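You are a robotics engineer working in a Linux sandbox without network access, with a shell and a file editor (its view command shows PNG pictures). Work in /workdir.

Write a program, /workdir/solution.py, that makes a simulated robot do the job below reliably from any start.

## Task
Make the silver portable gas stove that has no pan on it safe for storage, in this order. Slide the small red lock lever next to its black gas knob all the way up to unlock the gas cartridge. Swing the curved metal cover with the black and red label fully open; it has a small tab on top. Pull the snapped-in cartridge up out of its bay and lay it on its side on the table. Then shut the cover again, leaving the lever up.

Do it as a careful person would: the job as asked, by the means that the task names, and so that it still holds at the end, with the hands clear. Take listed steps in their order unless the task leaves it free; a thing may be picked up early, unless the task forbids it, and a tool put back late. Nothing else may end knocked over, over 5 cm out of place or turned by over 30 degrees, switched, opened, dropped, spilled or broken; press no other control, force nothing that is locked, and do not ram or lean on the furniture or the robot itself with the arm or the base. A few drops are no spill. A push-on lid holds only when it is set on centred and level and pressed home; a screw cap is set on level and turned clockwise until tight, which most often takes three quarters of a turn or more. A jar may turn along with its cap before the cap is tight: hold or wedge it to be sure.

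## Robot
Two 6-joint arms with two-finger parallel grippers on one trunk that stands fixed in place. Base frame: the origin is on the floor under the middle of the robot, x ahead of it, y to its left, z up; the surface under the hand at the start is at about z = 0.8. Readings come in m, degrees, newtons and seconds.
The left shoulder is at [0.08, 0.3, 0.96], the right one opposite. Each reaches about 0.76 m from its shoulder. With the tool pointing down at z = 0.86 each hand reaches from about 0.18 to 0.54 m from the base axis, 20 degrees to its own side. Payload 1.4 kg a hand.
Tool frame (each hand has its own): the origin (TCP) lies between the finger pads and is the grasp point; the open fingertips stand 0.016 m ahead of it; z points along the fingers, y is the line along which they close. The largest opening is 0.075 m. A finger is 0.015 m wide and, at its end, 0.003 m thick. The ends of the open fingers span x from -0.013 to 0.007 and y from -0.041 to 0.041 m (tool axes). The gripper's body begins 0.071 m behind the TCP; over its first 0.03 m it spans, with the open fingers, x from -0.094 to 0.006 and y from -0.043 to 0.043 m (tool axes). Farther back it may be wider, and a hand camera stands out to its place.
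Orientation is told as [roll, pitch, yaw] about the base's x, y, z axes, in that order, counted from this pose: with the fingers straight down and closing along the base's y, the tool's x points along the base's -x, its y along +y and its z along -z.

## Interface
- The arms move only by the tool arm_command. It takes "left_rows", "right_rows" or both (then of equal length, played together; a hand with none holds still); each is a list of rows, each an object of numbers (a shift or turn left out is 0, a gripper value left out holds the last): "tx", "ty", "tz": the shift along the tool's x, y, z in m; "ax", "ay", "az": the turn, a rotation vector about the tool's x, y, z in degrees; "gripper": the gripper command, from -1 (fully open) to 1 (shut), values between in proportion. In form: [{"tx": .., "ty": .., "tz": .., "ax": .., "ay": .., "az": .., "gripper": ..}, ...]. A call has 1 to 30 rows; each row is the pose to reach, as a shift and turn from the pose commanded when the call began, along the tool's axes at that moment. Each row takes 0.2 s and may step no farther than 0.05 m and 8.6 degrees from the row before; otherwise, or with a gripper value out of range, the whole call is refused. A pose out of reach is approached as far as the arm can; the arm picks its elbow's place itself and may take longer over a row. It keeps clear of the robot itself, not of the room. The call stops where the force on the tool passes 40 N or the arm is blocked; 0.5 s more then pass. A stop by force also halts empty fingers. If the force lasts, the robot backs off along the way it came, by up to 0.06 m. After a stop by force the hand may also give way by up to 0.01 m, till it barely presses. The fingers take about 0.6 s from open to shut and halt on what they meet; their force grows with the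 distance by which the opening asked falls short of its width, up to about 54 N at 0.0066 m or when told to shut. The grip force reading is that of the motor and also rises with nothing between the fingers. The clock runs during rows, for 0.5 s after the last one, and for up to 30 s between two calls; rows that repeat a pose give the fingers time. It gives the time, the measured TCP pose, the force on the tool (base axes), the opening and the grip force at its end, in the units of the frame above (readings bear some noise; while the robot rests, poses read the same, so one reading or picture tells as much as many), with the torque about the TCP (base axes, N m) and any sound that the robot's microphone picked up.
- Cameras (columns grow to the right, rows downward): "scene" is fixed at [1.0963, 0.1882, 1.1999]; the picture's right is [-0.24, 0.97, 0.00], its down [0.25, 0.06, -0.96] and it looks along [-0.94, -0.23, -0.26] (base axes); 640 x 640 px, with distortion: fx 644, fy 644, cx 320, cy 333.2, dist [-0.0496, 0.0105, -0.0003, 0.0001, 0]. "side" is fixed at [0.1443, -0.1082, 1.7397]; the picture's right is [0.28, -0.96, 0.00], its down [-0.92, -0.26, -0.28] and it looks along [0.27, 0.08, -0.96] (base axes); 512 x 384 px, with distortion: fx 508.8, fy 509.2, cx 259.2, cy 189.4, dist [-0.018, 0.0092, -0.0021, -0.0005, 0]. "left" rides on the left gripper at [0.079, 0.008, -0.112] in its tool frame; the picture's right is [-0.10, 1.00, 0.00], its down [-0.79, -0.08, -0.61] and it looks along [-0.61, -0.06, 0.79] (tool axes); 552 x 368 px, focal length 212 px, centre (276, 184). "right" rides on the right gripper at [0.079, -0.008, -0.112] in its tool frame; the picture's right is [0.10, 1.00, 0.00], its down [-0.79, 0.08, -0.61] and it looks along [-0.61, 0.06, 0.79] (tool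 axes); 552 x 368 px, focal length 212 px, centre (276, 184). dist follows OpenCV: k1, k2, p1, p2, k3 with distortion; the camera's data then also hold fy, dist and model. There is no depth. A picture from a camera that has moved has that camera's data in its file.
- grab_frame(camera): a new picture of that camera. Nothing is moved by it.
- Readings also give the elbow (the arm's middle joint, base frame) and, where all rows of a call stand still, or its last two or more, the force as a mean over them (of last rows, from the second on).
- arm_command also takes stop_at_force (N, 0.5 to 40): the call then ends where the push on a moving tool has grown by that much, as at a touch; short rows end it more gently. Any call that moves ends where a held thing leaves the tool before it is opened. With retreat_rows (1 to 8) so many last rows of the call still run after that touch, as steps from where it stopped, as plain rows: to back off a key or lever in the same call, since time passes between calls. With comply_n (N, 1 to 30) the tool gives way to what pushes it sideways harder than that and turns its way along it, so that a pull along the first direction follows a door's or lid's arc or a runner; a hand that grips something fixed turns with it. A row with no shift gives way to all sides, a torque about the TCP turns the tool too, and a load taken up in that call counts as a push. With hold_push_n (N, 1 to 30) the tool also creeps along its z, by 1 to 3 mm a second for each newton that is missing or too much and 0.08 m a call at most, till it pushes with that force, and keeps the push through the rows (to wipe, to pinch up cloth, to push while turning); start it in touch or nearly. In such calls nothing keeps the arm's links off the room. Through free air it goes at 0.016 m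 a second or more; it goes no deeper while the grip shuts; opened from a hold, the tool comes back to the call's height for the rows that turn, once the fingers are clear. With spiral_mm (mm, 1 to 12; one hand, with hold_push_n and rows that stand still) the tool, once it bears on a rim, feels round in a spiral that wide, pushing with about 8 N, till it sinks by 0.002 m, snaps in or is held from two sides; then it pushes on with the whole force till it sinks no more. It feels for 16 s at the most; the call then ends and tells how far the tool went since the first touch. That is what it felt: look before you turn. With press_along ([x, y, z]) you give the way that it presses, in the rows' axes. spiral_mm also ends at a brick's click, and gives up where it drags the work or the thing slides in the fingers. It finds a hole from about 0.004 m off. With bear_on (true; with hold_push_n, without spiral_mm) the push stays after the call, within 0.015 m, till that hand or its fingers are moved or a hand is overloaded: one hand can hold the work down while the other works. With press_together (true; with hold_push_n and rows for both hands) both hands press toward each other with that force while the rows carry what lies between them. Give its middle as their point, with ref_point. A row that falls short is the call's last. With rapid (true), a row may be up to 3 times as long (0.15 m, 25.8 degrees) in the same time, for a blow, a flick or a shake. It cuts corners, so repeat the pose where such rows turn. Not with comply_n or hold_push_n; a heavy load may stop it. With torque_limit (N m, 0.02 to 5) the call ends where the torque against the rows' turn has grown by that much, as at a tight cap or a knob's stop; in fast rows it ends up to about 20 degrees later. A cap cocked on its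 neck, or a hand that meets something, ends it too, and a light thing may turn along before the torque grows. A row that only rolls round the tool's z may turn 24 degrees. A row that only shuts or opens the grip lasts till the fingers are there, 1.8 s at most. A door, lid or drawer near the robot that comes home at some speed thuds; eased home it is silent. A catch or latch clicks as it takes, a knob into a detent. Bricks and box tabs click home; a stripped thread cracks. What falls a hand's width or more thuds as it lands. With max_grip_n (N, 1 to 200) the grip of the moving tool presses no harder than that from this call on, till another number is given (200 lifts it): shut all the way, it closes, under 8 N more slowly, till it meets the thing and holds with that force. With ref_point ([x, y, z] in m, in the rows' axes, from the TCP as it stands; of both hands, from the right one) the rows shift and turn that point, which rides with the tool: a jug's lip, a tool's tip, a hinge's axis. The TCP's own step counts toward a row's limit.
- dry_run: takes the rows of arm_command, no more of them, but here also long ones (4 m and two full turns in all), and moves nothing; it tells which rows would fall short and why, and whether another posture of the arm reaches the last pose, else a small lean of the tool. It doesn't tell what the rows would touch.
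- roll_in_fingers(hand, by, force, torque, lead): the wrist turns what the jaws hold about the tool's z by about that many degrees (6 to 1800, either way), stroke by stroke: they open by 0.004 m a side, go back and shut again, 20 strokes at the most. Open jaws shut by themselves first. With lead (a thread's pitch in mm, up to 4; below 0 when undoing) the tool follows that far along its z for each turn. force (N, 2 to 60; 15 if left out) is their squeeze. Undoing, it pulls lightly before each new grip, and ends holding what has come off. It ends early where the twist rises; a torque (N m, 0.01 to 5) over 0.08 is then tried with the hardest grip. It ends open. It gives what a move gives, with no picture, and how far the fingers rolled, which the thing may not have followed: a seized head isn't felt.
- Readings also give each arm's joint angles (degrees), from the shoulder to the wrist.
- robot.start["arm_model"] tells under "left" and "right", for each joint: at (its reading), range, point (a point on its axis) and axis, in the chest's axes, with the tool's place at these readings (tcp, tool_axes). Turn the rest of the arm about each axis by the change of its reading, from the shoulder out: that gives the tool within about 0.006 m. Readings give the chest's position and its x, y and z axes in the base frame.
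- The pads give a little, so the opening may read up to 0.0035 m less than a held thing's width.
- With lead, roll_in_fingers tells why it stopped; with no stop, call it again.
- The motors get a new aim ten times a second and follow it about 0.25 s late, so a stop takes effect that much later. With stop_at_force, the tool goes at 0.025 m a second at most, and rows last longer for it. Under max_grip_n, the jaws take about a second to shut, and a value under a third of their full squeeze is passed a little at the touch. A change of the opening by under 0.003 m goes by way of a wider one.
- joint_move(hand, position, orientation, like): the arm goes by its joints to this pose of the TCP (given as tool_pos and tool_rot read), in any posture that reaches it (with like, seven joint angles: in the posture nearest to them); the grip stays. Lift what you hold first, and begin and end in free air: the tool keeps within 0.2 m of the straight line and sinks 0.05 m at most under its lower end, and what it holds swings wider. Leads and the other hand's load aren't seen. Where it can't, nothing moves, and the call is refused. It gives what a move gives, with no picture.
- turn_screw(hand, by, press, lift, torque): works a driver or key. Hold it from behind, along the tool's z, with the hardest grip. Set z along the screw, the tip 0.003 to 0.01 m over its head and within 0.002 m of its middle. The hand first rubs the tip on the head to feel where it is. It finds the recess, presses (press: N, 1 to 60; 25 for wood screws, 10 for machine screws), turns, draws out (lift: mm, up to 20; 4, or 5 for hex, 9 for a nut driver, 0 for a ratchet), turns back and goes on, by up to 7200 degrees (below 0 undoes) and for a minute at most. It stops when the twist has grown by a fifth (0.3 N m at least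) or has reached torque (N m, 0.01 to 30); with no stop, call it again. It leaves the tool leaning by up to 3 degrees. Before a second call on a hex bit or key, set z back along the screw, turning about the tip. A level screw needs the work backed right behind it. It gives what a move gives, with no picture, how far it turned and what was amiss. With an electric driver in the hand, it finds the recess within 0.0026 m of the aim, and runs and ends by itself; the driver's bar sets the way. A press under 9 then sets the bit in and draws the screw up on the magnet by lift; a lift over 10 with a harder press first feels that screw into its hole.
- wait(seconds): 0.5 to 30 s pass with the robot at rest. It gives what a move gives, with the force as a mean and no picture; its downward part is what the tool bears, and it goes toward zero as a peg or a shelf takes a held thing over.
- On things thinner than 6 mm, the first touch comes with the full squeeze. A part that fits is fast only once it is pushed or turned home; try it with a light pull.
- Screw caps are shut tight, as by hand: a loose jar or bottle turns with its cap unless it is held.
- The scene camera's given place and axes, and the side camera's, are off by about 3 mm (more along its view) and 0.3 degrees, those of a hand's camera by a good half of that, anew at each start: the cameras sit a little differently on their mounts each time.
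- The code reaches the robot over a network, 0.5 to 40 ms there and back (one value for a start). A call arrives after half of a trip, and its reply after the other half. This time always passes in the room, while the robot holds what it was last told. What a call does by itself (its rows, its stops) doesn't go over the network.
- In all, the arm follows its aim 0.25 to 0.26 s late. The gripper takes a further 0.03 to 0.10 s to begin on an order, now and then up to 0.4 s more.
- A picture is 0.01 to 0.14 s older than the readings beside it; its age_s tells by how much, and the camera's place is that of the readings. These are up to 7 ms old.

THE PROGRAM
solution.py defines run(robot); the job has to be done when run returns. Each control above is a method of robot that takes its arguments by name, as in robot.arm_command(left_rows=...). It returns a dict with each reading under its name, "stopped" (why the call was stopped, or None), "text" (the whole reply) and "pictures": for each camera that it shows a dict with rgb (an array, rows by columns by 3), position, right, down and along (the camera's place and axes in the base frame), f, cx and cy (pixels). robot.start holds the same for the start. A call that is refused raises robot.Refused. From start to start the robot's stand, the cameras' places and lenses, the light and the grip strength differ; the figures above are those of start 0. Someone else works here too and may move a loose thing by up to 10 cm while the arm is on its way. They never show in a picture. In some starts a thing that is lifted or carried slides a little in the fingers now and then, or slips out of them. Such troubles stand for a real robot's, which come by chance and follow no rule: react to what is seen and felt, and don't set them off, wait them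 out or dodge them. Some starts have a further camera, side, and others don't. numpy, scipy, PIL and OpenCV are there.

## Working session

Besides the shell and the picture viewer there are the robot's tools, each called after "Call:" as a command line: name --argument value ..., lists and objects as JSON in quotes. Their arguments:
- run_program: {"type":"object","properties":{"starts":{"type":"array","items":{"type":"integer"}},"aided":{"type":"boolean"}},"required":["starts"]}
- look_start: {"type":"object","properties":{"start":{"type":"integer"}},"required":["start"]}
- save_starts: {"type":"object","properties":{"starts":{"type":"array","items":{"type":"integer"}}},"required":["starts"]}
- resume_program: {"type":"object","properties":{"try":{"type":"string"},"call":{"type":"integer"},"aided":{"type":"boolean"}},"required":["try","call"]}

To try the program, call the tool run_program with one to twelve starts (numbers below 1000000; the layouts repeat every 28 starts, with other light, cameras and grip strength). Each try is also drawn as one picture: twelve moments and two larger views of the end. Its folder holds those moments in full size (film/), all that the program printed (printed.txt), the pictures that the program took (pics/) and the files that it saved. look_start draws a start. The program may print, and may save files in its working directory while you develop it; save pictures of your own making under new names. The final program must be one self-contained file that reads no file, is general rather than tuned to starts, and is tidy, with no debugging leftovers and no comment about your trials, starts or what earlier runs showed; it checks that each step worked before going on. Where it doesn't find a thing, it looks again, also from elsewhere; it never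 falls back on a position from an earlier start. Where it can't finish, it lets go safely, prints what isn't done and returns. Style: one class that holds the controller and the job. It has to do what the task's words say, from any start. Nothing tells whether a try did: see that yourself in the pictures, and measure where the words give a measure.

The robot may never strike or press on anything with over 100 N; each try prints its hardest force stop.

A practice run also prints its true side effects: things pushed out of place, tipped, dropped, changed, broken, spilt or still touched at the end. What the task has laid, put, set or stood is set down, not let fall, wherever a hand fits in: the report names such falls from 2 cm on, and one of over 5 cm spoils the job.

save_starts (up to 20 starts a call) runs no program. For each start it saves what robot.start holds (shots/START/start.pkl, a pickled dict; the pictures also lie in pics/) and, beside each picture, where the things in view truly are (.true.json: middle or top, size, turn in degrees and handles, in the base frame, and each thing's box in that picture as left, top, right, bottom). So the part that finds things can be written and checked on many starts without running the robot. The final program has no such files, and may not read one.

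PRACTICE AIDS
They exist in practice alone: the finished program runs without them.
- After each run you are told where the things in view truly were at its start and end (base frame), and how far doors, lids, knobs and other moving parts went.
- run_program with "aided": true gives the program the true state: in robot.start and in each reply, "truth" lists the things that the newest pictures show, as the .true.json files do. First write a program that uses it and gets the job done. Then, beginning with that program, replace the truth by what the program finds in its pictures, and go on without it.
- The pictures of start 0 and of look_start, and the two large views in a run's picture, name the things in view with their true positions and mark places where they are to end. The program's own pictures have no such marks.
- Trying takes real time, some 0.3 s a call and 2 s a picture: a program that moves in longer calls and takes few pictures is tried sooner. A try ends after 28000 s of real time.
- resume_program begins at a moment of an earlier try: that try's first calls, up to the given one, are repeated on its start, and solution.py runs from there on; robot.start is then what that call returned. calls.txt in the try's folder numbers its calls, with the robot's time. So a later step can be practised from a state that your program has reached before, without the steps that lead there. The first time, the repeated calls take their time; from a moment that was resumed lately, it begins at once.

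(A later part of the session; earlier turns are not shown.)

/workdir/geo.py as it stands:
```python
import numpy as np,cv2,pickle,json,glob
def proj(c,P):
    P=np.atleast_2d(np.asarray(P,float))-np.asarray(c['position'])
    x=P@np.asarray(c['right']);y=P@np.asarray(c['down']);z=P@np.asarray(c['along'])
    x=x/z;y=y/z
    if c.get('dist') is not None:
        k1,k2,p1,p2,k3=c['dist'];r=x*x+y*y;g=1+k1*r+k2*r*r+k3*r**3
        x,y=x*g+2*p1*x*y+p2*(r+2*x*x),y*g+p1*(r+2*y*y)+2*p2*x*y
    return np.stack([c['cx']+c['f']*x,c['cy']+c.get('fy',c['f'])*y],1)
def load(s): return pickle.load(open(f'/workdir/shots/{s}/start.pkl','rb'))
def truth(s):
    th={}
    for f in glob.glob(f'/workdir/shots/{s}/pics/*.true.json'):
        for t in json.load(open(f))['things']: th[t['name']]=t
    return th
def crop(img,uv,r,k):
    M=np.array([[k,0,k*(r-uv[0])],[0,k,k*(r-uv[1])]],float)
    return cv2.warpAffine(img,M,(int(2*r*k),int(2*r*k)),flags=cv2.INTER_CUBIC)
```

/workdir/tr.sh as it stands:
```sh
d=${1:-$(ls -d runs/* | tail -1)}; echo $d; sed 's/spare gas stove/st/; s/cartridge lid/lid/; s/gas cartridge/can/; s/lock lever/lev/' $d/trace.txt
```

```bash
cd /workdir; sh tr.sh | sed 's/lev=0.0 //; s/can=.*//'
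```

```text
runs/008_start16
#1 t=35.1 n=5 [ 402.9  -74.7 1056.1] F [-6.0, -3.8, -5.8] w 0.0752 0.1 q [33, 30, 0, 48, 86, 98, 33]
#2 pic 0 right lid=-0.0 st=[0.551, 0.052, 0.849] 
find 357 376 [565.4  59.9 812.7] [ 1.7 -2.3 -1.6]
#3 t=38.2 n=6 [-59.6 -85.  194.2] F [1.1, 0.1, 1.8] w 0.0752 0.2 q [40, 41, 0, 50, 62, 125, 31]
#4 pic 1 right lid=-0.0 st=[0.551, 0.052, 0.849] 
track 165 184 [ 7.  -5.9  0.5] [-52.6 -90.8 194.7] [ 2.5 -2.9 -1.5]
#5 t=39.4 n=3 [-15.9 -78.3 149. ] F [-7.6, -6.4, -3.1] w 0.0752 0.1 q [39, 51, 0, 42, 58, 124, 29]
#6 pic 2 right lid=-0.0 st=[0.551, 0.052, 0.849] 
track 105 143 [1.5 3.  2. ] [-14.4 -75.3 151. ] [ 2.6 -2.9 -1.8]
#7 t=41.0 n=4 [  0.  -78.8 116.1] F [-7.5, -5.4, -2.1] w 0.0752 0.2 q [37, 53, 0, 47, 50, 123, 27]
#8 t=41.7 n=1 [ -1.1 -80.7 103.2] F [-2.4, -3.3, -0.4] w 0.0752 0.1 q [37, 54, 0, 47, 50, 123, 27]
#9 t=42.4 n=1 [ -0.7 -80.2 102.2] F [-7.6, -5.3, -1.1] w 0.0752 0.1 q [37, 55, 0, 45, 51, 123, 27]
#10 pic 3 right lid=-0.0 st=[0.551, 0.052, 0.849] 
track 81 123 [2.9 1.2 0.7] [  2.1 -79.1 102.9] [ 2.9 -3.3 -1.4]
#11 pic 4 scene lid=-0.0 st=[0.551, 0.052, 0.849] 
#12 t=43.6 n=3 [ -0.8 -91.6 101.6] F [6.3, 6.5, 1.6] w 0.0752 0.1 q [36, 50, 0, 55, 45, 123, 26]
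#13 pic 5 right lid=-0.0 st=[0.551, 0.052, 0.849] 
#14 t=44.5 n=2 [ -1.3 -98.6 110.9] F [7.7, 6.2, 0.8] w 0.0752 0.4 q [35, 46, 0, 61, 41, 119, 26]
#15 pic 6 right lid=4.3 st=[0.551, 0.052, 0.849] 
#16 t=45.5 n=2 [  -1.3 -108.1  119.4] F [2.7, 3.3, -0.5] w 0.0752 0.5 q [33, 41, 0, 68, 36, 116, 26]
#17 pic 7 right lid=11.1 st=[0.551, 0.052, 0.849] 
#18 t=46.4 n=2 [  -0.5 -119.1  127.9] F [6.5, 6.3, 1.6] w 0.0752 0.4 q [31, 37, 0, 72, 34, 112, 25]
#19 pic 8 right lid=18.9 st=[0.551, 0.052, 0.849] 
#20 t=47.4 n=2 [  -0.1 -132.5  134.9] F [5.1, 4.3, 0.7] w 0.0752 0.2 q [29, 34, 0, 77, 31, 109, 25]
#21 pic 9 right lid=27.2 st=[0.551, 0.052, 0.849] 
#22 t=48.3 n=2 [  -0.6 -148.3  138.8] F [6.7, 4.5, 0.9] w 0.0752 0.5 q [26, 30, 0, 82, 27, 105, 25]
#23 pic 10 right lid=36.3 st=[0.551, 0.052, 0.849] 
#24 pic 11 scene lid=36.3 st=[0.551, 0.052, 0.849] 
#25 t=50.0 n=6 [   2.6 -120.   129.1] F [1.5, 0.1, 2.7] w 0.0752 0.0 q [29, 34, 0, 78, 28, 108, 26]
#26 pic 12 right lid=36.5 st=[0.551, 0.052, 0.849] 
#27 t=52.6 n=0 [   2.  -120.1  127.3] F [0.3, -1.4, 2.3] w 0.0752 0.0 q [29, 34, 0, 78, 28, 108, 26]
#28 pic 13 right lid=36.5 st=[0.551, 0.052, 0.849] 
#29 t=53.7 n=3 [  -0.9 -142.2  112.9] F [6.1, 3.5, 0.4] w 0.0752 0.0 q [27, 33, 0, 82, 25, 106, 25]
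#30 pic 14 right lid=38.7 st=[0.551, 0.052, 0.849] 
#31 t=54.8 n=3 [  -0.7 -163.   121.5] F [7.4, 5.4, -0.1] w 0.0752 0.0 q [25, 31, 0, 85, 24, 105, 23]
#32 pic 15 right lid=50.9 st=[0.551, 0.052, 0.849] 
#33 t=56.0 n=3 [  -0.1 -184.5  125.4] F [3.2, 3.1, -1.1] w 0.0752 0.1 q [22, 28, 0, 88, 23, 103, 21]
#34 pic 16 right lid=63.3 st=[0.551, 0.052, 0.849] 
#35 t=57.1 n=3 [  -2.1 -207.8  120.3] F [5.7, 2.5, 0.0] w 0.0752 0.1 q [20, 27, 0, 92, 21, 102, 19]
#36 pic 17 right lid=105.0 st=[0.551, 0.052, 0.849] 
#37 t=58.2 n=3 [  -2.6 -227.9  112.3] F [6.0, 2.6, 0.8] w 0.0752 0.1 q [17, 26, 0, 96, 18, 100, 17]
#38 pic 18 right lid=105.0 st=[0.551, 0.052, 0.849] 
#39 t=59.2 n=2 [  -1.1 -239.3  105.7] F [5.0, 1.9, -0.1] w 0.0752 0.0 q [16, 26, 0, 98, 15, 99, 16]
#40 pic 19 right lid=105.0 st=[0.551, 0.052, 0.849] 
#41 t=60.1 n=2 [  -0.5 -245.   101.4] F [1.7, 1.1, -0.8] w 0.0752 0.0 q [15, 26, 0, 99, 14, 98, 15]
#42 pic 20 right lid=105.0 st=[0.551, 0.052, 0.849] 
#43 t=61.1 n=2 [  -0.3 -250.5   97.1] F [1.3, 0.6, 0.2] w 0.0752 0.0 q [14, 26, 0, 100, 12, 98, 15]
#44 pic 21 right lid=105.0 st=[0.551, 0.052, 0.849] 
#45 pic 22 scene lid=105.0 st=[0.551, 0.052, 0.849] 
#46 t=63.9 n=11 [ -59.1 -112.   177.7] F [1.6, 1.2, 0.0] w 0.0752 0.1 q [34, 24, 0, 81, 39, 109, 31]
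#47 pic 23 right lid=105.0 st=[0.551, 0.052, 0.849] 
#48 t=65.4 n=4 [-127.7 -101.3  205.2] F [-6.7, -5.8, -4.0] w 0.0752 0.1 q [37, 25, 0, 69, 64, 102, 38]
#49 pic 24 right lid=105.0 st=[0.551, 0.052, 0.849] 
#50 t=66.7 n=3 [-81.3 -98.5 198.3] F [-5.8, -4.0, -1.8] w 0.0752 0.0 q [35, 30, 0, 64, 59, 104, 34]
#51 pic 25 right lid=105.0 st=[0.551, 0.052, 0.849] 
#52 t=68.0 n=3 [-30.3 -95.6 151.7] F [-8.1, -4.9, -1.8] w 0.0752 0.0 q [33, 35, 0, 68, 43, 106, 31]
#53 pic 26 right lid=105.0 st=[0.551, 0.052, 0.849] 
#54 t=68.9 n=2 [-16.5 -99.4 118.5] F [-5.2, -3.2, -0.7] w 0.0752 0.1 q [32, 40, 0, 68, 40, 106, 30]
#55 pic 27 right lid=105.0 st=[0.551, 0.052, 0.849] 
#56 pic 28 scene lid=105.0 st=[0.551, 0.052, 0.849] 
#57 pic 29 side lid=105.0 st=[0.551, 0.052, 0.849] 
```

```bash
cd /workdir && ls . dev runs && cat dev/core.py dev/dbg.py
```

```text
.:
ba.py
dev
errs.pkl
fit1.py
geo.py
kin.py
m.pkl
model.py
mont.py
pics
rect.py
runs
shots
show_truth.py
solution.py
start0
t.py
tr.sh
view
vlog.py
vz.py

dev:
base.py
core.py
dbg.py
e1.py
e2.py
e3.py
e4.py

runs:
003_start0
004_start1
004_start2
004_start3
005_start16
006_start16
007_start16
008_start16
import cv2
import numpy as np
from scipy.ndimage import map_coordinates
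from scipy.spatial.transform import Rotation

TABLE_Z = 800.0
HINGE = np.array([0.0, -150.0, 28.0])
FINGERS_DOWN = np.diag([-1.0, 1.0, -1.0])
GREY, RED = 0, 1
X, Y, Z = np.eye(3)


def pose(position=(0, 0, 0), rotation=np.eye(3)):
    T = np.eye(4)
    T[:3, :3], T[:3, 3] = rotation, position
    return T


def turn(rotvec):
    return Rotation.from_rotvec(np.asarray(rotvec, float), degrees=True).as_matrix()


def rotvec(rotation):
    return Rotation.from_matrix(rotation).as_rotvec(degrees=True)


def about(point, rotvec_, shift=(0, 0, 0)):
    R = turn(rotvec_)
    return pose(np.asarray(point) - R @ point + shift, R)


def apply(T, points):
    return np.asarray(points) @ T[:3, :3].T + T[:3, 3]


def hand(position, pitch=0.0, lean=0.0, spin=0.0, yaw=0.0):
    return pose(position, turn(lean * X) @ turn(yaw * Z) @ turn(-pitch * Y) @ turn(spin * Z) @ FINGERS_DOWN)


inv = np.linalg.inv


class Edges:
    def __init__(self, rows=np.zeros((0, 13))):
        self.rows = rows
        self.point, self.tangent, self.across, self.normal = (rows[:, k:k + 3] for k in (0, 3, 6, 9))
        self.channel = rows[:, 12].astype(int)

    def __add__(self, other):
        return Edges(np.vstack([self.rows, other.rows]))

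    def __getitem__(self, index):
        return Edges(self.rows[index])

    def moved(self, T):
        R = T[:3, :3].T
        return Edges(np.c_[apply(T, self.point), self.tangent @ R, self.across @ R, self.normal @ R, self.channel])

    @staticmethod
    def line(a, b, across, normal, channel=GREY):
        a, b = np.array(a, float), np.array(b, float)
        length = np.linalg.norm(b - a)
        n = max(2, int(length / 4.5))
        t = (np.arange(n)[:, None] + 0.5) / n
        rest = np.r_[(b - a) / length, across, np.array(normal) / np.linalg.norm(normal), channel]
        return Edges(np.c_[a + t * (b - a), np.tile(rest, (n, 1))])

    @staticmethod
    def rectangle(corner, u, v, normal, inward, channel=GREY):
        a, u, v = (np.array(w, float) for w in (corner, u, v))
        du, dv = inward * u / np.linalg.norm(u), inward * v / np.linalg.norm(v)
        return (Edges.line(a, a + u, dv, normal, channel) + Edges.line(a + v, a + u + v, -dv, normal, channel)
                + Edges.line(a, a + v, du, normal, channel) + Edges.line(a + u, a + u + v, -du, normal, channel))

    @staticmethod
    def hoop(centre, radius, x, first, last, sign, channel=GREY):
        n = max(2, int(np.radians(last - first) * radius / 4.5))
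        a = np.radians(first + (last - first) * (np.arange(n) + 0.5) / n)
        normal = np.c_[0 * a, np.sin(a), np.cos(a)]
        return Edges(np.c_[[x, *centre] + radius * normal, np.cross(normal, X), np.tile(sign * X, (n, 1)), normal, np.full(n, channel)])

    @staticmethod
    def stripe(centre, radius, first, last, angle, sign, channel=GREY):
        normal = turn(-angle * X) @ Z
        y, z = centre + radius * normal[1:]
        return Edges.line((first, y, z), (last, y, z), sign * np.cross(normal, X), normal, channel)


ARCH, ARCH_R = np.array([-101.8, 39.7]), 50.4


def body_edges():
    x = -112.3
    a = np.radians(np.arange(0, 360, 10))
    out = np.c_[np.cos(a), np.sin(a), 0 * a]
    burner = Edges(np.c_[(0.3, 44.3, 85.5) + 37.4 * out, np.cross(Z, out), out, 0 * out + Z, 0 * a])
    return (Edges.rectangle((x, -42.5, 32.4), 149.7 * Y, 25.2 * Z, -X, -1)
            + Edges.line((x, -45, 17.3), (x, 135, 17.3), Z, -X)
            + Edges.line((x, -55.4, 38), (x, -55.4, 64), Y, -X)
            + Edges.line((x, -50, 67), (x, 140, 67), Z, -X) + burner)


def cover_edges():
    E = Edges.hoop(ARCH, ARCH_R, -95.2, -62, 55, 1)
    for x, sign in ((-69.1, -1), (100, 1)):
        E += Edges.hoop(ARCH, ARCH_R, x, -12.2, 39.8, sign)
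    for a, b in ((-69.1, -18.2), (49.5, 100)):
        E += Edges.hoop(ARCH, ARCH_R, a, -44.3, -12.2, 1, RED) + Edges.hoop(ARCH, ARCH_R, b, -44.3, -12.2, -1, RED)
        E += Edges.stripe(ARCH, ARCH_R, a, b, -12.2, -1, RED) + Edges.stripe(ARCH, ARCH_R, a, b, -44.3, 1, RED)
    E += Edges.stripe(ARCH, ARCH_R, -18.2, 49.5, -44.3, -1)
    E += Edges.stripe(ARCH, ARCH_R, -69.1, -20, 39.8, 1) + Edges.stripe(ARCH, ARCH_R, 45, 100, 39.8, 1)
    E += Edges.rectangle((-14.6, -77, 86.2), 40.6 * X, 18.7 * Y, Z, 1)
    for x in -74.8 + 18.6 * np.arange(10):
        for sign in (-1, 1):
            E += Edges.line((x + 3.2 * sign, -147.9, 35), (x + 3.2 * sign, -147.9, 49), sign * X, -Y)
    return E


def lever_edges(rise):
    front, back, right, left, low, top = -132, -114.3, -79.2, -60, 30.5 + rise, 35.5 + rise
    return (Edges.line((front, right, low), (front, left, low), Z, -X, RED)
            + Edges.line((back, right, top), (back, left, top), -X, Z, RED)
            + Edges.line((front, right, top), (back, right, top), Y, Z, RED)
            + Edges.line((front, left, top - 2), (back, left, top - 2), -Y, Z, RED))


class View:
    def __init__(self, picture, tool=None, opening=75.0):
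        self.rgb = picture["rgb"]
        self.position = 1000 * np.asarray(picture["position"], float)
        self.axes = np.array([picture[k] for k in ("right", "down", "along")], float)
        self.focal = np.array([picture["f"], picture.get("fy", picture["f"])])
        self.centre = np.array([picture["cx"], picture["cy"]])
        self.dist = picture.get("dist")
        self.size = np.array(self.rgb.shape[1::-1])
        self.pivot = self.position if tool is None else tool[:3, 3]
        smooth = cv2.GaussianBlur(self.rgb.astype(np.float32), (0, 0), 0.6)
        self.channels = np.stack([smooth[..., 1] / 100, (smooth[..., 0] - smooth[..., 1]) / 60])
        self.blurred = np.stack([cv2.GaussianBlur(c, (0, 0), 1.5) for c in self.channels])
        self.hidden = np.zeros(self.rgb.shape[:2], np.uint8)
        if tool is not None:
            w = opening / 2
            solids = [[(x, s * (w + y), z) for x0, x1, y1, z in ((-9, 9, 5, 18), (-60, 14, 30, -56), (-60, 14, 30, -64))
                       for x in (x0, x1) for y in (-1.5, y1)] for s in (-1, 1)]
            solids.append([(x, y, z) for x in (-94, 8) for y in (-50, 50) for z in (-50, -100)])
            for solid in solids:
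                outline = cv2.convexHull(self.project(apply(tool, solid)).astype(np.int32))
                cv2.fillConvexPoly(self.hidden, outline, 1)

    def project(self, points):
        p = (points - self.position) @ self.axes.T
        q = p[..., :2] / np.maximum(p[..., 2:], 1.0)
        if self.dist is not None:
            k1, k2, p1, p2, k3 = self.dist
            q = np.clip(q, -1.5, 1.5)
            r = (q ** 2).sum(-1, keepdims=True)
            q = q * (1 + k1 * r + k2 * r ** 2 + k3 * r ** 3 + 2 * (q @ [p2, p1])[..., None]) + r * [p2, p1]
        return self.centre + self.focal * q

    def pixel(self, q):
        q = np.clip(q + 0.5, 0, self.size - 1).astype(int)
        return q[..., 1], q[..., 0]

    def shows(self, q):
        return ((q > 4) & (q < self.size - 5)).all(-1) & (self.hidden[self.pixel(q)] == 0)

    def visible(self, E):
        sight = self.position - E.point
        facing = (sight * E.normal).sum(1) > 0.2 * np.linalg.norm(sight, axis=1)
        return facing & self.shows(self.project(E.point))

    def normals(self, E):
        q = self.project(E.point)
        n = (self.project(E.point + 0.1 * E.tangent) - q)[:, ::-1] * [-1, 1]
        n /= np.linalg.norm(n, axis=1, keepdims=True) + 1e-12
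        return q, n * np.sign(((self.project(E.point + 0.1 * E.across) - q) * n).sum(1))[:, None]

    def match(self, E, reach):
        q, n = self.normals(E)
        s = np.arange(-reach - 1, reach + 1.01, 0.5)
        p = q[:, None] + s[:, None] * n[:, None]
        values = map_coordinates(self.channels, [E.channel[:, None] + 0 * s, p[..., 1], p[..., 0]], order=1, mode="nearest")
        slope = values[:, 2:] - values[:, :-2]
        before, here, after, s = slope[:, :-2], slope[:, 1:-1], slope[:, 2:], s[2:-2]
        peaks = np.where((here > before) & (here >= after), here, 0)
        best = np.arange(len(q)), (np.minimum(peaks, 0.25) * np.exp(-0.8 * (s / reach) ** 2)).argmax(1)
        bend = np.minimum(before[best] - 2 * here[best] + after[best], -1e-9)
        offset = s[best[1]] + 0.25 * np.clip((before[best] - after[best]) / bend, -1, 1)
        return q + offset[:, None] * n, n, np.where(peaks[best] > 0.04, offset, np.inf)

    def support(self, E, reach=1.2):
        E = E[self.visible(E)]
        if len(E.rows) == 0:
            return 0, 0
        return int((np.abs(self.match(E, 3)[2]) < reach).sum()), len(E.rows)

    def refine(self, model, guess, spread, v=np.zeros(6), reaches=(8, 6, 4, 3, 2, 2)):
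        def placed(v):
            return about(self.pivot, v[3:], v[:3]) @ guess
        spread = np.repeat(spread, 3).astype(float)
        for reach in reaches:
            seen = self.visible(model.moved(placed(v)))
            if seen.sum() < 10:
                break
            target, n, offset = self.match(model[seen].moved(placed(v)), reach)
            found = np.isfinite(offset)
            points, target, n = model.point[seen][found], target[found], n[found]
            for _ in range(3):
                e, *others = (((self.project(apply(placed(v + d), points)) - target) * n).sum(1)
                              for d in np.vstack([np.zeros(6), 1e-3 * np.eye(6)]))
                J = (np.array(others) - e) / 1e-3
                w = 1 / (1 + (4 * e / reach) ** 2) / (0.5 * reach) ** 2
                v = v - np.linalg.solve(J * w @ J.T + np.diag(spread ** -2), J @ (w * e) + v / spread ** 2)
        return placed(v)

    def contrast(self, E, shifts):
        """How well the edges stand out at each of the shifts."""
        points = E.point[:, None] + shifts
        q, n = self.project(points), 2.5 * self.normals(E)[1][:, None]
        c = E.channel[:, None]
        step = self.blurred[(c, *self.pixel(q + n))] - self.blurred[(c, *self.pixel(q - n))]
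        return (np.tanh(3 * step) * self.shows(q)).sum(0)

    def search(self, model, guess, extent, step, yaws, keep):
        grid = np.arange(-extent, extent + 1, step)
        shifts = np.stack(np.meshgrid(grid, grid, [0.0]), -1).reshape(-1, 3) @ guess[:3, :3].T
        found = []
        for yaw in yaws:
            T = guess @ pose(rotation=turn(yaw * Z))
            E = model.moved(T)
            sight = self.position - E.point
            E = E[(sight * E.normal).sum(1) > 0.2 * np.linalg.norm(sight, axis=1)]
            score = self.contrast(E, shifts).reshape(len(grid), -1).astype(np.float32)
            peaks = np.flatnonzero(score >= cv2.dilate(score, np.ones((5, 5))))
            found += [(score.flat[k], pose(shifts[k]) @ T) for k in peaks]
        return [T for _, T in sorted(found, key=lambda f: -f[0])[:keep]]


class Arm:
    def __init__(self, robot):
        self.robot = robot
        self.state = robot.start
        self.side = "right"
        self.aim = self.tool()
        self.stove = None

    def use(self, side):
        self.kept = getattr(self, "kept", {})
        self.kept[self.side] = self.aim, self.stove
        self.side = side
        self.aim, self.stove = self.kept.get(side, (self.tool(), self.stove))

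    def read(self, name):
        return np.asarray(self.state[f"{self.side}_{name}"], float)

    def tool(self):
        R = Rotation.from_euler("xyz", self.read("tool_rot"), degrees=True).as_matrix()
        return pose(1000 * self.read("tool_pos"), R @ FINGERS_DOWN)

    def opening(self):
        return 1000 * float(self.read("grip_width"))

    def here(self):
        return inv(self.stove) @ self.tool()

    def play(self, aims, opening=None, **options):
        for first in range(0, len(aims), 30):
            rows = []
            for T in aims[first:first + 30]:
                step = inv(self.aim) @ T
                row = dict(zip(("tx", "ty", "tz", "ax", "ay", "az"), map(float, np.r_[step[:3, 3] / 1000, rotvec(step[:3, :3])])))
                if opening is not None:
                    row["gripper"] = float(np.clip(1 - opening / 37.5, -1, 1))
                rows.append(row)
            self.state = self.robot.arm_command(**{f"{self.side}_rows": rows}, **options)
            if self.state["stopped"]:
                self.aim = self.tool()
                return False
            self.aim = T
        return True

    def travel(self, targets, step=25.0, **options):
        aims, last = [], self.aim
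        for T in targets:
            shift, twist = T[:3, 3] - last[:3, 3], rotvec(T[:3, :3] @ last[:3, :3].T)
            n = int(max(np.linalg.norm(shift) / step, np.linalg.norm(twist) / min(7, 0.6 * step))) + 1
            aims += [pose(last[:3, 3] + shift * k / n, turn(twist * k / n) @ last[:3, :3]) for k in range(1, n + 1)]
            last = T
        return self.play(aims, **options)

    def move(self, *targets, **options):
        return self.travel([self.stove @ T for T in targets], **options)

    def nudge(self, target, gain=1.0, **options):
        now, want = self.tool(), self.stove @ target
        twist = rotvec(want[:3, :3] @ now[:3, :3].T)
        return self.travel([pose(self.aim[:3, 3] + gain * (want - now)[:3, 3], turn(gain * twist) @ self.aim[:3, :3])], **options)

    def settle(self, target, tolerance=1.0, tries=4):
        for _ in range(tries):
            if np.linalg.norm((self.here() - target)[:3, 3]) < tolerance:
                return True
            self.nudge(target, 0.8)
        return False

    def grip(self, opening, rows=1, **options):
        return self.play([self.aim] * rows, opening=opening, **options)

    def view(self):
        return View(self.robot.grab_frame(camera=self.side)["pictures"][self.side], self.tool(), self.opening())

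    def best_fit(self, view, model, guesses, spread):
        fits = [view.refine(model, T, spread) for T in guesses]
        fits = [(*view.support(model.moved(T)), T) for T in fits]
        return max(fits, key=lambda f: f[0])

    def find(self, view, model):
        guesses = view.search(model[::2], pose((550, 30, TABLE_Z)), 220, 6, range(-30, 31, 6), 6)
        return self.best_fit(view, model, guesses, (20, 4))

    def track(self, view, model):
        guesses = [self.stove] + view.search(model[::2], self.stove, 12, 2, [0], 2)
        return self.best_fit(view, model, guesses, (3, 1))

import pickle
np.set_printoptions(precision=1,suppress=True,linewidth=200)
class Spy:
    def __init__(s,robot):
        s.r=robot;s.start=robot.start;s.Refused=robot.Refused;s.log=[];s.f=open('trace.txt','w');s.job=None;s.th={};s.n=0;s.note(robot.start)
    def note(s,o):
        for t in o.get('truth') or []: s.th[t['name'].replace('spare gas stove ','')]=t
    def p(s,*a): print(*a,file=s.f,flush=True)
    def tr(s):
        t=s.th;return ' '.join(f"{k}={t[k].get('now',t[k]['centre'])}" for k in('lock lever','cartridge lid','spare gas stove','gas cartridge') if k in t)
    def __getattr__(s,name):
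        def f(**kw):
            o=getattr(s.r,name)(**kw);s.note(o);j=s.job;s.n+=1
            if name=='grab_frame':
                c=dict(o['pictures'][kw['camera']]);c.update(cam=kw['camera'],read={k:v for k,v in j.state.items() if k not in('pictures','text')},truth=dict(s.th),stove=j.stove,tag=f'c{s.n}',side=j.side);s.log.append(c)
                s.p(f'#{s.n} pic',len(s.log)-1,kw['camera'],s.tr())
            elif 'time' in o:
                old=j.state;j.state=o;T=j.here() if j.stove is not None else j.tool();j.state=old;h=j.side
                snd=[l for l in o['text'].split('\n') if not l.startswith(('time','left','right','chest'))]
                s.p(f"#{s.n} t={o['time']:.1f} n={len(kw.get(h+'_rows',[]))}",T[:3,3],'F',o[h+'_ft_force'],'w',o[h+'_grip_width'],o[h+'_finger_force'],'q',[round(x) for x in o[h+'_joint angles']],*snd)
            return o
        return f
    def save(s): pickle.dump(s.log,open('log.pkl','wb'))
```

```bash
cd /workdir && cat dev/e3.py dev/e4.py; cat vz.py tr.sh kin.py; tail -8 runs/008_start16/calls.txt
```

```text
def run(robot):
    s=Spy(robot);a=Arm(s);s.job=a
    try:
        M=body_edges()+cover_edges()+lever_edges(0)
        a.travel([hand((380,-300,1030),15),hand((400,-80,1050),15)])
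        n,N,a.stove=a.find(a.view(),M);s.p('find',n,N,a.stove[:3,3],rotvec(a.stove[:3,:3]))
        def look(M):
            n,N,T=a.track(a.view(),M);d=(inv(T)@a.tool()-a.here())[:3,3];a.stove=T;s.p('track',n,N,d,a.here()[:3,3],rotvec(a.stove[:3,:3]))
        H=lambda p:hand(p,70,0,90,5)
        a.move(hand((-175,-70,130),45,0,60),H((-170,-70,70)),opening=20);look(M)
        G=np.array([-134,-68,35.]);P=H(G+[-22,0,4])
        a.move(P,step=15);look(M);a.settle(P);look(M);a.settle(P)
        P=H(G);a.nudge(P,step=5);look(M);a.settle(P,tries=2);look(M)
        a.grip(0,max_grip_n=10);look(M);s.grab_frame(camera='scene')
        for k in range(12):
            a.travel([pose((0,0,5))@a.aim]);s.grab_frame(camera='right')
            if s.th['lock lever']['now']<0.0005:break
        a.travel([pose((0,0,3))@a.aim]);s.grab_frame(camera='right');s.grab_frame(camera='scene')
        a.travel([pose((0,0,-10))@a.aim]);
        a.grip(20);a.travel([pose((-30,0,8))@a.aim]);look(body_edges()+cover_edges()+lever_edges(26))
        a.move(hand((-175,-70,130),45,0,60),hand((-160,-80,170),30));look(body_edges()+cover_edges()+lever_edges(26))
    finally: s.save()
def run(robot):
    s=Spy(robot);a=Arm(s);s.job=a
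    try:
        M=body_edges()+cover_edges()+lever_edges(26)
        a.travel([hand((400,-80,1050),15)],opening=75)
        n,N,a.stove=a.find(a.view(),M);s.p('find',n,N,a.stove[:3,3],rotvec(a.stove[:3,:3]))
        def look(M):
            n,N,T=a.track(a.view(),M);d=(inv(T)@a.tool()-a.here())[:3,3];a.stove=T;s.p('track',n,N,d,a.here()[:3,3],rotvec(a.stove[:3,:3]))
        tip=np.array([0,37.5,16.])
        H=lambda p,l=-15,t=38:hand(p,t,l)@pose(-tip)
        a.move(H((-50,-50,160)));look(M)
        a.move(H((-5,-46,115)));look(M)
        P=H((8,-48,80));a.move(P,step=10);a.settle(P,tries=2);look(M);s.grab_frame(camera='scene')
        G=np.array([8,-61,79.])
        def at(phi): return H(apply(about(HINGE,phi*X),G),-15+phi*0.4)
        for phi in (0,8,16,24,32,40):
            a.move(at(phi),step=8);s.grab_frame(camera='right')
        s.grab_frame(camera='scene')
        a.move(H((8,-85,115),0),H((8,-85,100),0),step=10);s.grab_frame(camera='right');s.wait(seconds=2);s.grab_frame(camera='right')
        def arc(al,r=84): return H(HINGE+[8,r*np.cos(np.radians(al)),r*np.sin(np.radians(al))],0)
        for al in (60,75,90,105,120,130,136,142):
            a.move(arc(al),step=8);s.grab_frame(camera='right')
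        s.grab_frame(camera='scene')
        a.move(H((0,-195,110),0),H((-20,-195,160),0),hand((-60,-110,170),35));s.grab_frame(camera='right')
        for p,t in (((-130,-100,200),20),((-80,-100,190),25),((-30,-100,140),32),((-15,-100,110),32)):
            a.move(hand(p,t));s.grab_frame(camera='right')
        s.grab_frame(camera='scene');s.grab_frame(camera='side')
    finally: s.save()
import os
import sys,pickle,cv2,numpy as np
from mont import mont
from geo import proj,crop
L=pickle.load(open(sys.argv[1]+'/log.pkl','rb'))
idx=[int(x) for x in sys.argv[3:]] or range(len(L));im=[]
for i in idx:
    c=L[i];a=(255*(c['rgb']/255.)**0.65).astype(np.uint8)
    if c['cam'] in('left','right'): a=cv2.resize(a[20:260,116:436],None,fx=1.5,fy=1.5,interpolation=cv2.INTER_CUBIC) if os.environ.get('Z') else a
    else:
        p=np.array(c['read'][c['side']+'_tool_pos']);d=np.linalg.norm(p-c['position']);r=0.14*c['f']/d
        a=crop(a,proj(c,p)[0],r,240/r)[60:420]
    im.append(a)
cv2.imwrite('view/log.png',mont(im,int(sys.argv[2]),[f"{i} {L[i].get('tag','')}" for i in idx])[:,:,::-1])
d=${1:-$(ls -d runs/* | tail -1)}; echo $d; sed 's/spare gas stove/st/; s/cartridge lid/lid/; s/gas cartridge/can/; s/lock lever/lev/' $d/trace.txt
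import numpy as np
from scipy.spatial.transform import Rotation as Rot
from scipy.optimize import least_squares
from geo import load
D=np.diag([-1.,1,-1])
def rpy2R(r): return Rot.from_euler('xyz',r,degrees=True).as_matrix()@D
def R2rpy(R): return Rot.from_matrix(R@D).as_euler('xyz',degrees=True)
J=[0,1,3,4,5,6]
class Arm:
    def __init__(s,st,h):
        m=st['arm_model'][h];c=np.array(st['chest position'])
        s.at=np.array(m['at'])[J];s.rng=np.array(m['range'])[J]
        s.pt=np.array(m['point'])[J]+c;s.ax=np.array(m['axis'])[J];s.ax/=np.linalg.norm(s.ax,axis=1)[:,None]
        s.tcp=np.array(m['tcp'])+c;s.R=Rot.from_matrix(np.array(m['tool_axes']).T).as_matrix()
    def fk(s,q):
        R=np.eye(3);t=np.zeros(3)
        Rs=Rot.from_rotvec(s.ax*np.radians(np.asarray(q)-s.at)[:,None]).as_matrix()
        for Ri,p in zip(Rs,s.pt):
            t=t+R@(p-Ri@p);R=R@Ri
        return R@s.tcp+t,R@s.R
    def ik(s,p,R,q0=None):
        def f(q):
            a,b=s.fk(q);return np.r_[a-p,0.2*Rot.from_matrix(b@R.T).as_rotvec()]
        r=least_squares(f,s.at if q0 is None else q0,bounds=(s.rng[:,0],s.rng[:,1]),x_scale=100)
        return r.x,np.linalg.norm(r.fun)
if __name__=='__main__':
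    st=load(0);A=Arm(st,'right');L=Arm(st,'left')
    np.set_printoptions(precision=3,suppress=True,linewidth=200)
    print(A.R,rpy2R(st['right_tool_rot']))
    for sx,sy in [(0.5,0.002),(0.5,0.052),(0.55,0.052),(0.6,0.052)]:
        print('stove',sx,sy)
        for nm,off in [('lever',(-0.124,-0.069,0.832)),('cart',(0.01,-0.101,0.852)),('cart up',(0.01,-0.101,0.96)),('cart near',(-0.03,-0.101,0.852))]:
            p=np.array([sx+off[0],sy+off[1],off[2]])
            for t in range(0,70,2):
                q,e=A.ik(p,rpy2R([0,-t,0]))
                if e<5e-4: print('  ',nm,'min tilt',t,q);break
        for nm,off in [('tab',(0.005,-0.062,0.885)),('tab top',(0.005,-0.15,0.933)),('tab open',(0.005,-0.228,0.898))]:
            p=np.array([sx+off[0],sy+off[1],off[2]])
            for arm,an in ((A,'R'),(L,'L')):
              for yaw in (90,-90):
                best=None
                for t in range(0,50,4):
                    for sd in (0,15,-15,30,-30):
                        R=Rot.from_euler('y',-t,degrees=True).as_matrix()@Rot.from_euler('x',sd,degrees=True).as_matrix()@rpy2R([0,0,yaw])
                        q,e=arm.ik(p,R)
                        if e<5e-4: best=(t,sd,q);break
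                    if best:break
                print('  ',nm,an,'yaw',yaw,best)
99 66.7 s arm_command
100 66.7 s grab_frame
101 68.0 s arm_command
102 68.0 s grab_frame
103 68.9 s arm_command
104 68.9 s grab_frame
105 68.9 s grab_frame
106 69.0 s grab_frame
```

```bash
cd /workdir && python3 vz.py runs/008_start16 3 23 24 25 26 27 28 29; sh tr.sh | tail -22; cat geo.py rect.py mont.py
```

```text
#36 pic 17 right lev=0.0 lid=105.0 st=[0.551, 0.052, 0.849] can=[0.56, -0.049, 0.852]
#37 t=58.2 n=3 [  -2.6 -227.9  112.3] F [6.0, 2.6, 0.8] w 0.0752 0.1 q [17, 26, 0, 96, 18, 100, 17]
#38 pic 18 right lev=0.0 lid=105.0 st=[0.551, 0.052, 0.849] can=[0.56, -0.049, 0.852]
#39 t=59.2 n=2 [  -1.1 -239.3  105.7] F [5.0, 1.9, -0.1] w 0.0752 0.0 q [16, 26, 0, 98, 15, 99, 16]
#40 pic 19 right lev=0.0 lid=105.0 st=[0.551, 0.052, 0.849] can=[0.56, -0.049, 0.852]
#41 t=60.1 n=2 [  -0.5 -245.   101.4] F [1.7, 1.1, -0.8] w 0.0752 0.0 q [15, 26, 0, 99, 14, 98, 15]
#42 pic 20 right lev=0.0 lid=105.0 st=[0.551, 0.052, 0.849] can=[0.56, -0.049, 0.852]
#43 t=61.1 n=2 [  -0.3 -250.5   97.1] F [1.3, 0.6, 0.2] w 0.0752 0.0 q [14, 26, 0, 100, 12, 98, 15]
#44 pic 21 right lev=0.0 lid=105.0 st=[0.551, 0.052, 0.849] can=[0.56, -0.049, 0.852]
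#45 pic 22 scene lev=0.0 lid=105.0 st=[0.551, 0.052, 0.849] can=[0.56, -0.049, 0.852]
#46 t=63.9 n=11 [ -59.1 -112.   177.7] F [1.6, 1.2, 0.0] w 0.0752 0.1 q [34, 24, 0, 81, 39, 109, 31]
#47 pic 23 right lev=0.0 lid=105.0 st=[0.551, 0.052, 0.849] can=[0.56, -0.049, 0.852]
#48 t=65.4 n=4 [-127.7 -101.3  205.2] F [-6.7, -5.8, -4.0] w 0.0752 0.1 q [37, 25, 0, 69, 64, 102, 38]
#49 pic 24 right lev=0.0 lid=105.0 st=[0.551, 0.052, 0.849] can=[0.56, -0.049, 0.852]
#50 t=66.7 n=3 [-81.3 -98.5 198.3] F [-5.8, -4.0, -1.8] w 0.0752 0.0 q [35, 30, 0, 64, 59, 104, 34]
#51 pic 25 right lev=0.0 lid=105.0 st=[0.551, 0.052, 0.849] can=[0.56, -0.049, 0.852]
#52 t=68.0 n=3 [-30.3 -95.6 151.7] F [-8.1, -4.9, -1.8] w 0.0752 0.0 q [33, 35, 0, 68, 43, 106, 31]
#53 pic 26 right lev=0.0 lid=105.0 st=[0.551, 0.052, 0.849] can=[0.56, -0.049, 0.852]
#54 t=68.9 n=2 [-16.5 -99.4 118.5] F [-5.2, -3.2, -0.7] w 0.0752 0.1 q [32, 40, 0, 68, 40, 106, 30]
#55 pic 27 right lev=0.0 lid=105.0 st=[0.551, 0.052, 0.849] can=[0.56, -0.049, 0.852]
#56 pic 28 scene lev=0.0 lid=105.0 st=[0.551, 0.052, 0.849] can=[0.56, -0.049, 0.852]
#57 pic 29 side lev=0.0 lid=105.0 st=[0.551, 0.052, 0.849] can=[0.56, -0.049, 0.852]
import numpy as np,cv2,pickle,json,glob
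def proj(c,P):
    P=np.atleast_2d(np.asarray(P,float))-np.asarray(c['position'])
    x=P@np.asarray(c['right']);y=P@np.asarray(c['down']);z=P@np.asarray(c['along'])
    x=x/z;y=y/z
    if c.get('dist') is not None:
        k1,k2,p1,p2,k3=c['dist'];r=x*x+y*y;g=1+k1*r+k2*r*r+k3*r**3
        x,y=x*g+2*p1*x*y+p2*(r+2*x*x),y*g+p1*(r+2*y*y)+2*p2*x*y
    return np.stack([c['cx']+c['f']*x,c['cy']+c.get('fy',c['f'])*y],1)
def load(s): return pickle.load(open(f'/workdir/shots/{s}/start.pkl','rb'))
def truth(s):
    th={}
    for f in glob.glob(f'/workdir/shots/{s}/pics/*.true.json'):
        for t in json.load(open(f))['things']: th[t['name']]=t
    return th
def crop(img,uv,r,k):
    M=np.array([[k,0,k*(r-uv[0])],[0,k,k*(r-uv[1])]],float)
    return cv2.warpAffine(img,M,(int(2*r*k),int(2*r*k)),flags=cv2.INTER_CUBIC)
from geo import *
def rect(c,O,U,V,ur,vr,res):
    u=np.arange(ur[0],ur[1],res);v=np.arange(vr[0],vr[1],res)
    uu,vv=np.meshgrid(u,v)
    P=np.asarray(O)+uu[...,None]*np.asarray(U)+vv[...,None]*np.asarray(V)
    q=proj(c,P.reshape(-1,3)).reshape(*uu.shape,2).astype(np.float32)
    return cv2.remap(c['rgb'],q[...,0],q[...,1],cv2.INTER_CUBIC)
def grid(im,ur,vr,res,step=0.02,su=1,sv=1):
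    im=np.ascontiguousarray(im).copy()
    for u in np.arange(np.ceil(ur[0]/step)*step,ur[1],step):
        x=int(round((u-ur[0])/res));im[::6,min(x,im.shape[1]-1)]=(0,255,0);cv2.putText(im,f'{su*u*1000:.0f}',(x+2,12),0,0.4,(0,255,255),1)
    for v in np.arange(np.ceil(vr[0]/step)*step,vr[1],step):
        y=int(round((v-vr[0])/res));im[min(y,im.shape[0]-1),::6]=(0,255,0);cv2.putText(im,f'{sv*v*1000:.0f}',(2,y-2),0,0.4,(0,255,255),1)
    return im
def S(s):
    c=np.array(truth(s)['spare gas stove']['centre']);c[2]=0.8;return c
if __name__=='__main__':
    ur=(-0.17,0.17);vr=(-0.13,0.16);res=0.00025
    ims=[]
    for s in range(40):
        c=load(s)['pictures']['side']
        d=S(s)-c['position']
        if np.hypot(d[0],d[1])>0.45: continue
        ims.append(rect(c,S(s)+[0,0,0.08],[0,-1,0],[-1,0,0],ur,vr,res).astype(np.float32))
    ref=np.mean(ims,0)
    for it in range(2):
        al=[]
        for im in ims:
            a=cv2.cvtColor(ref,cv2.COLOR_RGB2GRAY)[150:950,850:1300];b=cv2.cvtColor(im,cv2.COLOR_RGB2GRAY)[120:980,820:1330]
            r=cv2.matchTemplate(b,a,cv2.TM_CCOEFF_NORMED);y,x=np.unravel_index(r.argmax(),r.shape)
            al.append(np.roll(im,(30-y,30-x),(0,1)))
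        ref=np.mean(al,0)
    print(len(ims))
    cv2.imwrite('view/top.png',grid(ref.astype(np.uint8),ur,vr,res,su=-1,sv=-1)[:,:,::-1])
import sys,pickle,numpy as np,cv2
def mont(imgs,cols,labels=None):
    h=max(i.shape[0] for i in imgs); w=max(i.shape[1] for i in imgs)
    rows=(len(imgs)+cols-1)//cols
    out=np.zeros((rows*h,cols*w,3),np.uint8)
    for k,i in enumerate(imgs):
        i=np.ascontiguousarray(i).copy()
        if labels: cv2.putText(i,str(labels[k]),(5,20),0,0.7,(0,255,0),2)
        out[k//cols*h:k//cols*h+i.shape[0],k%cols*w:k%cols*w+i.shape[1]]=i
    return out
if __name__=='__main__':
    cam=sys.argv[1]; ss=[int(x) for x in sys.argv[4:]]
    imgs=[pickle.load(open(f'shots/{s}/start.pkl','rb'))['pictures'][cam]['rgb'] for s in ss]
    cv2.imwrite(sys.argv[2],mont(imgs,int(sys.argv[3]),ss)[:,:,::-1])
```

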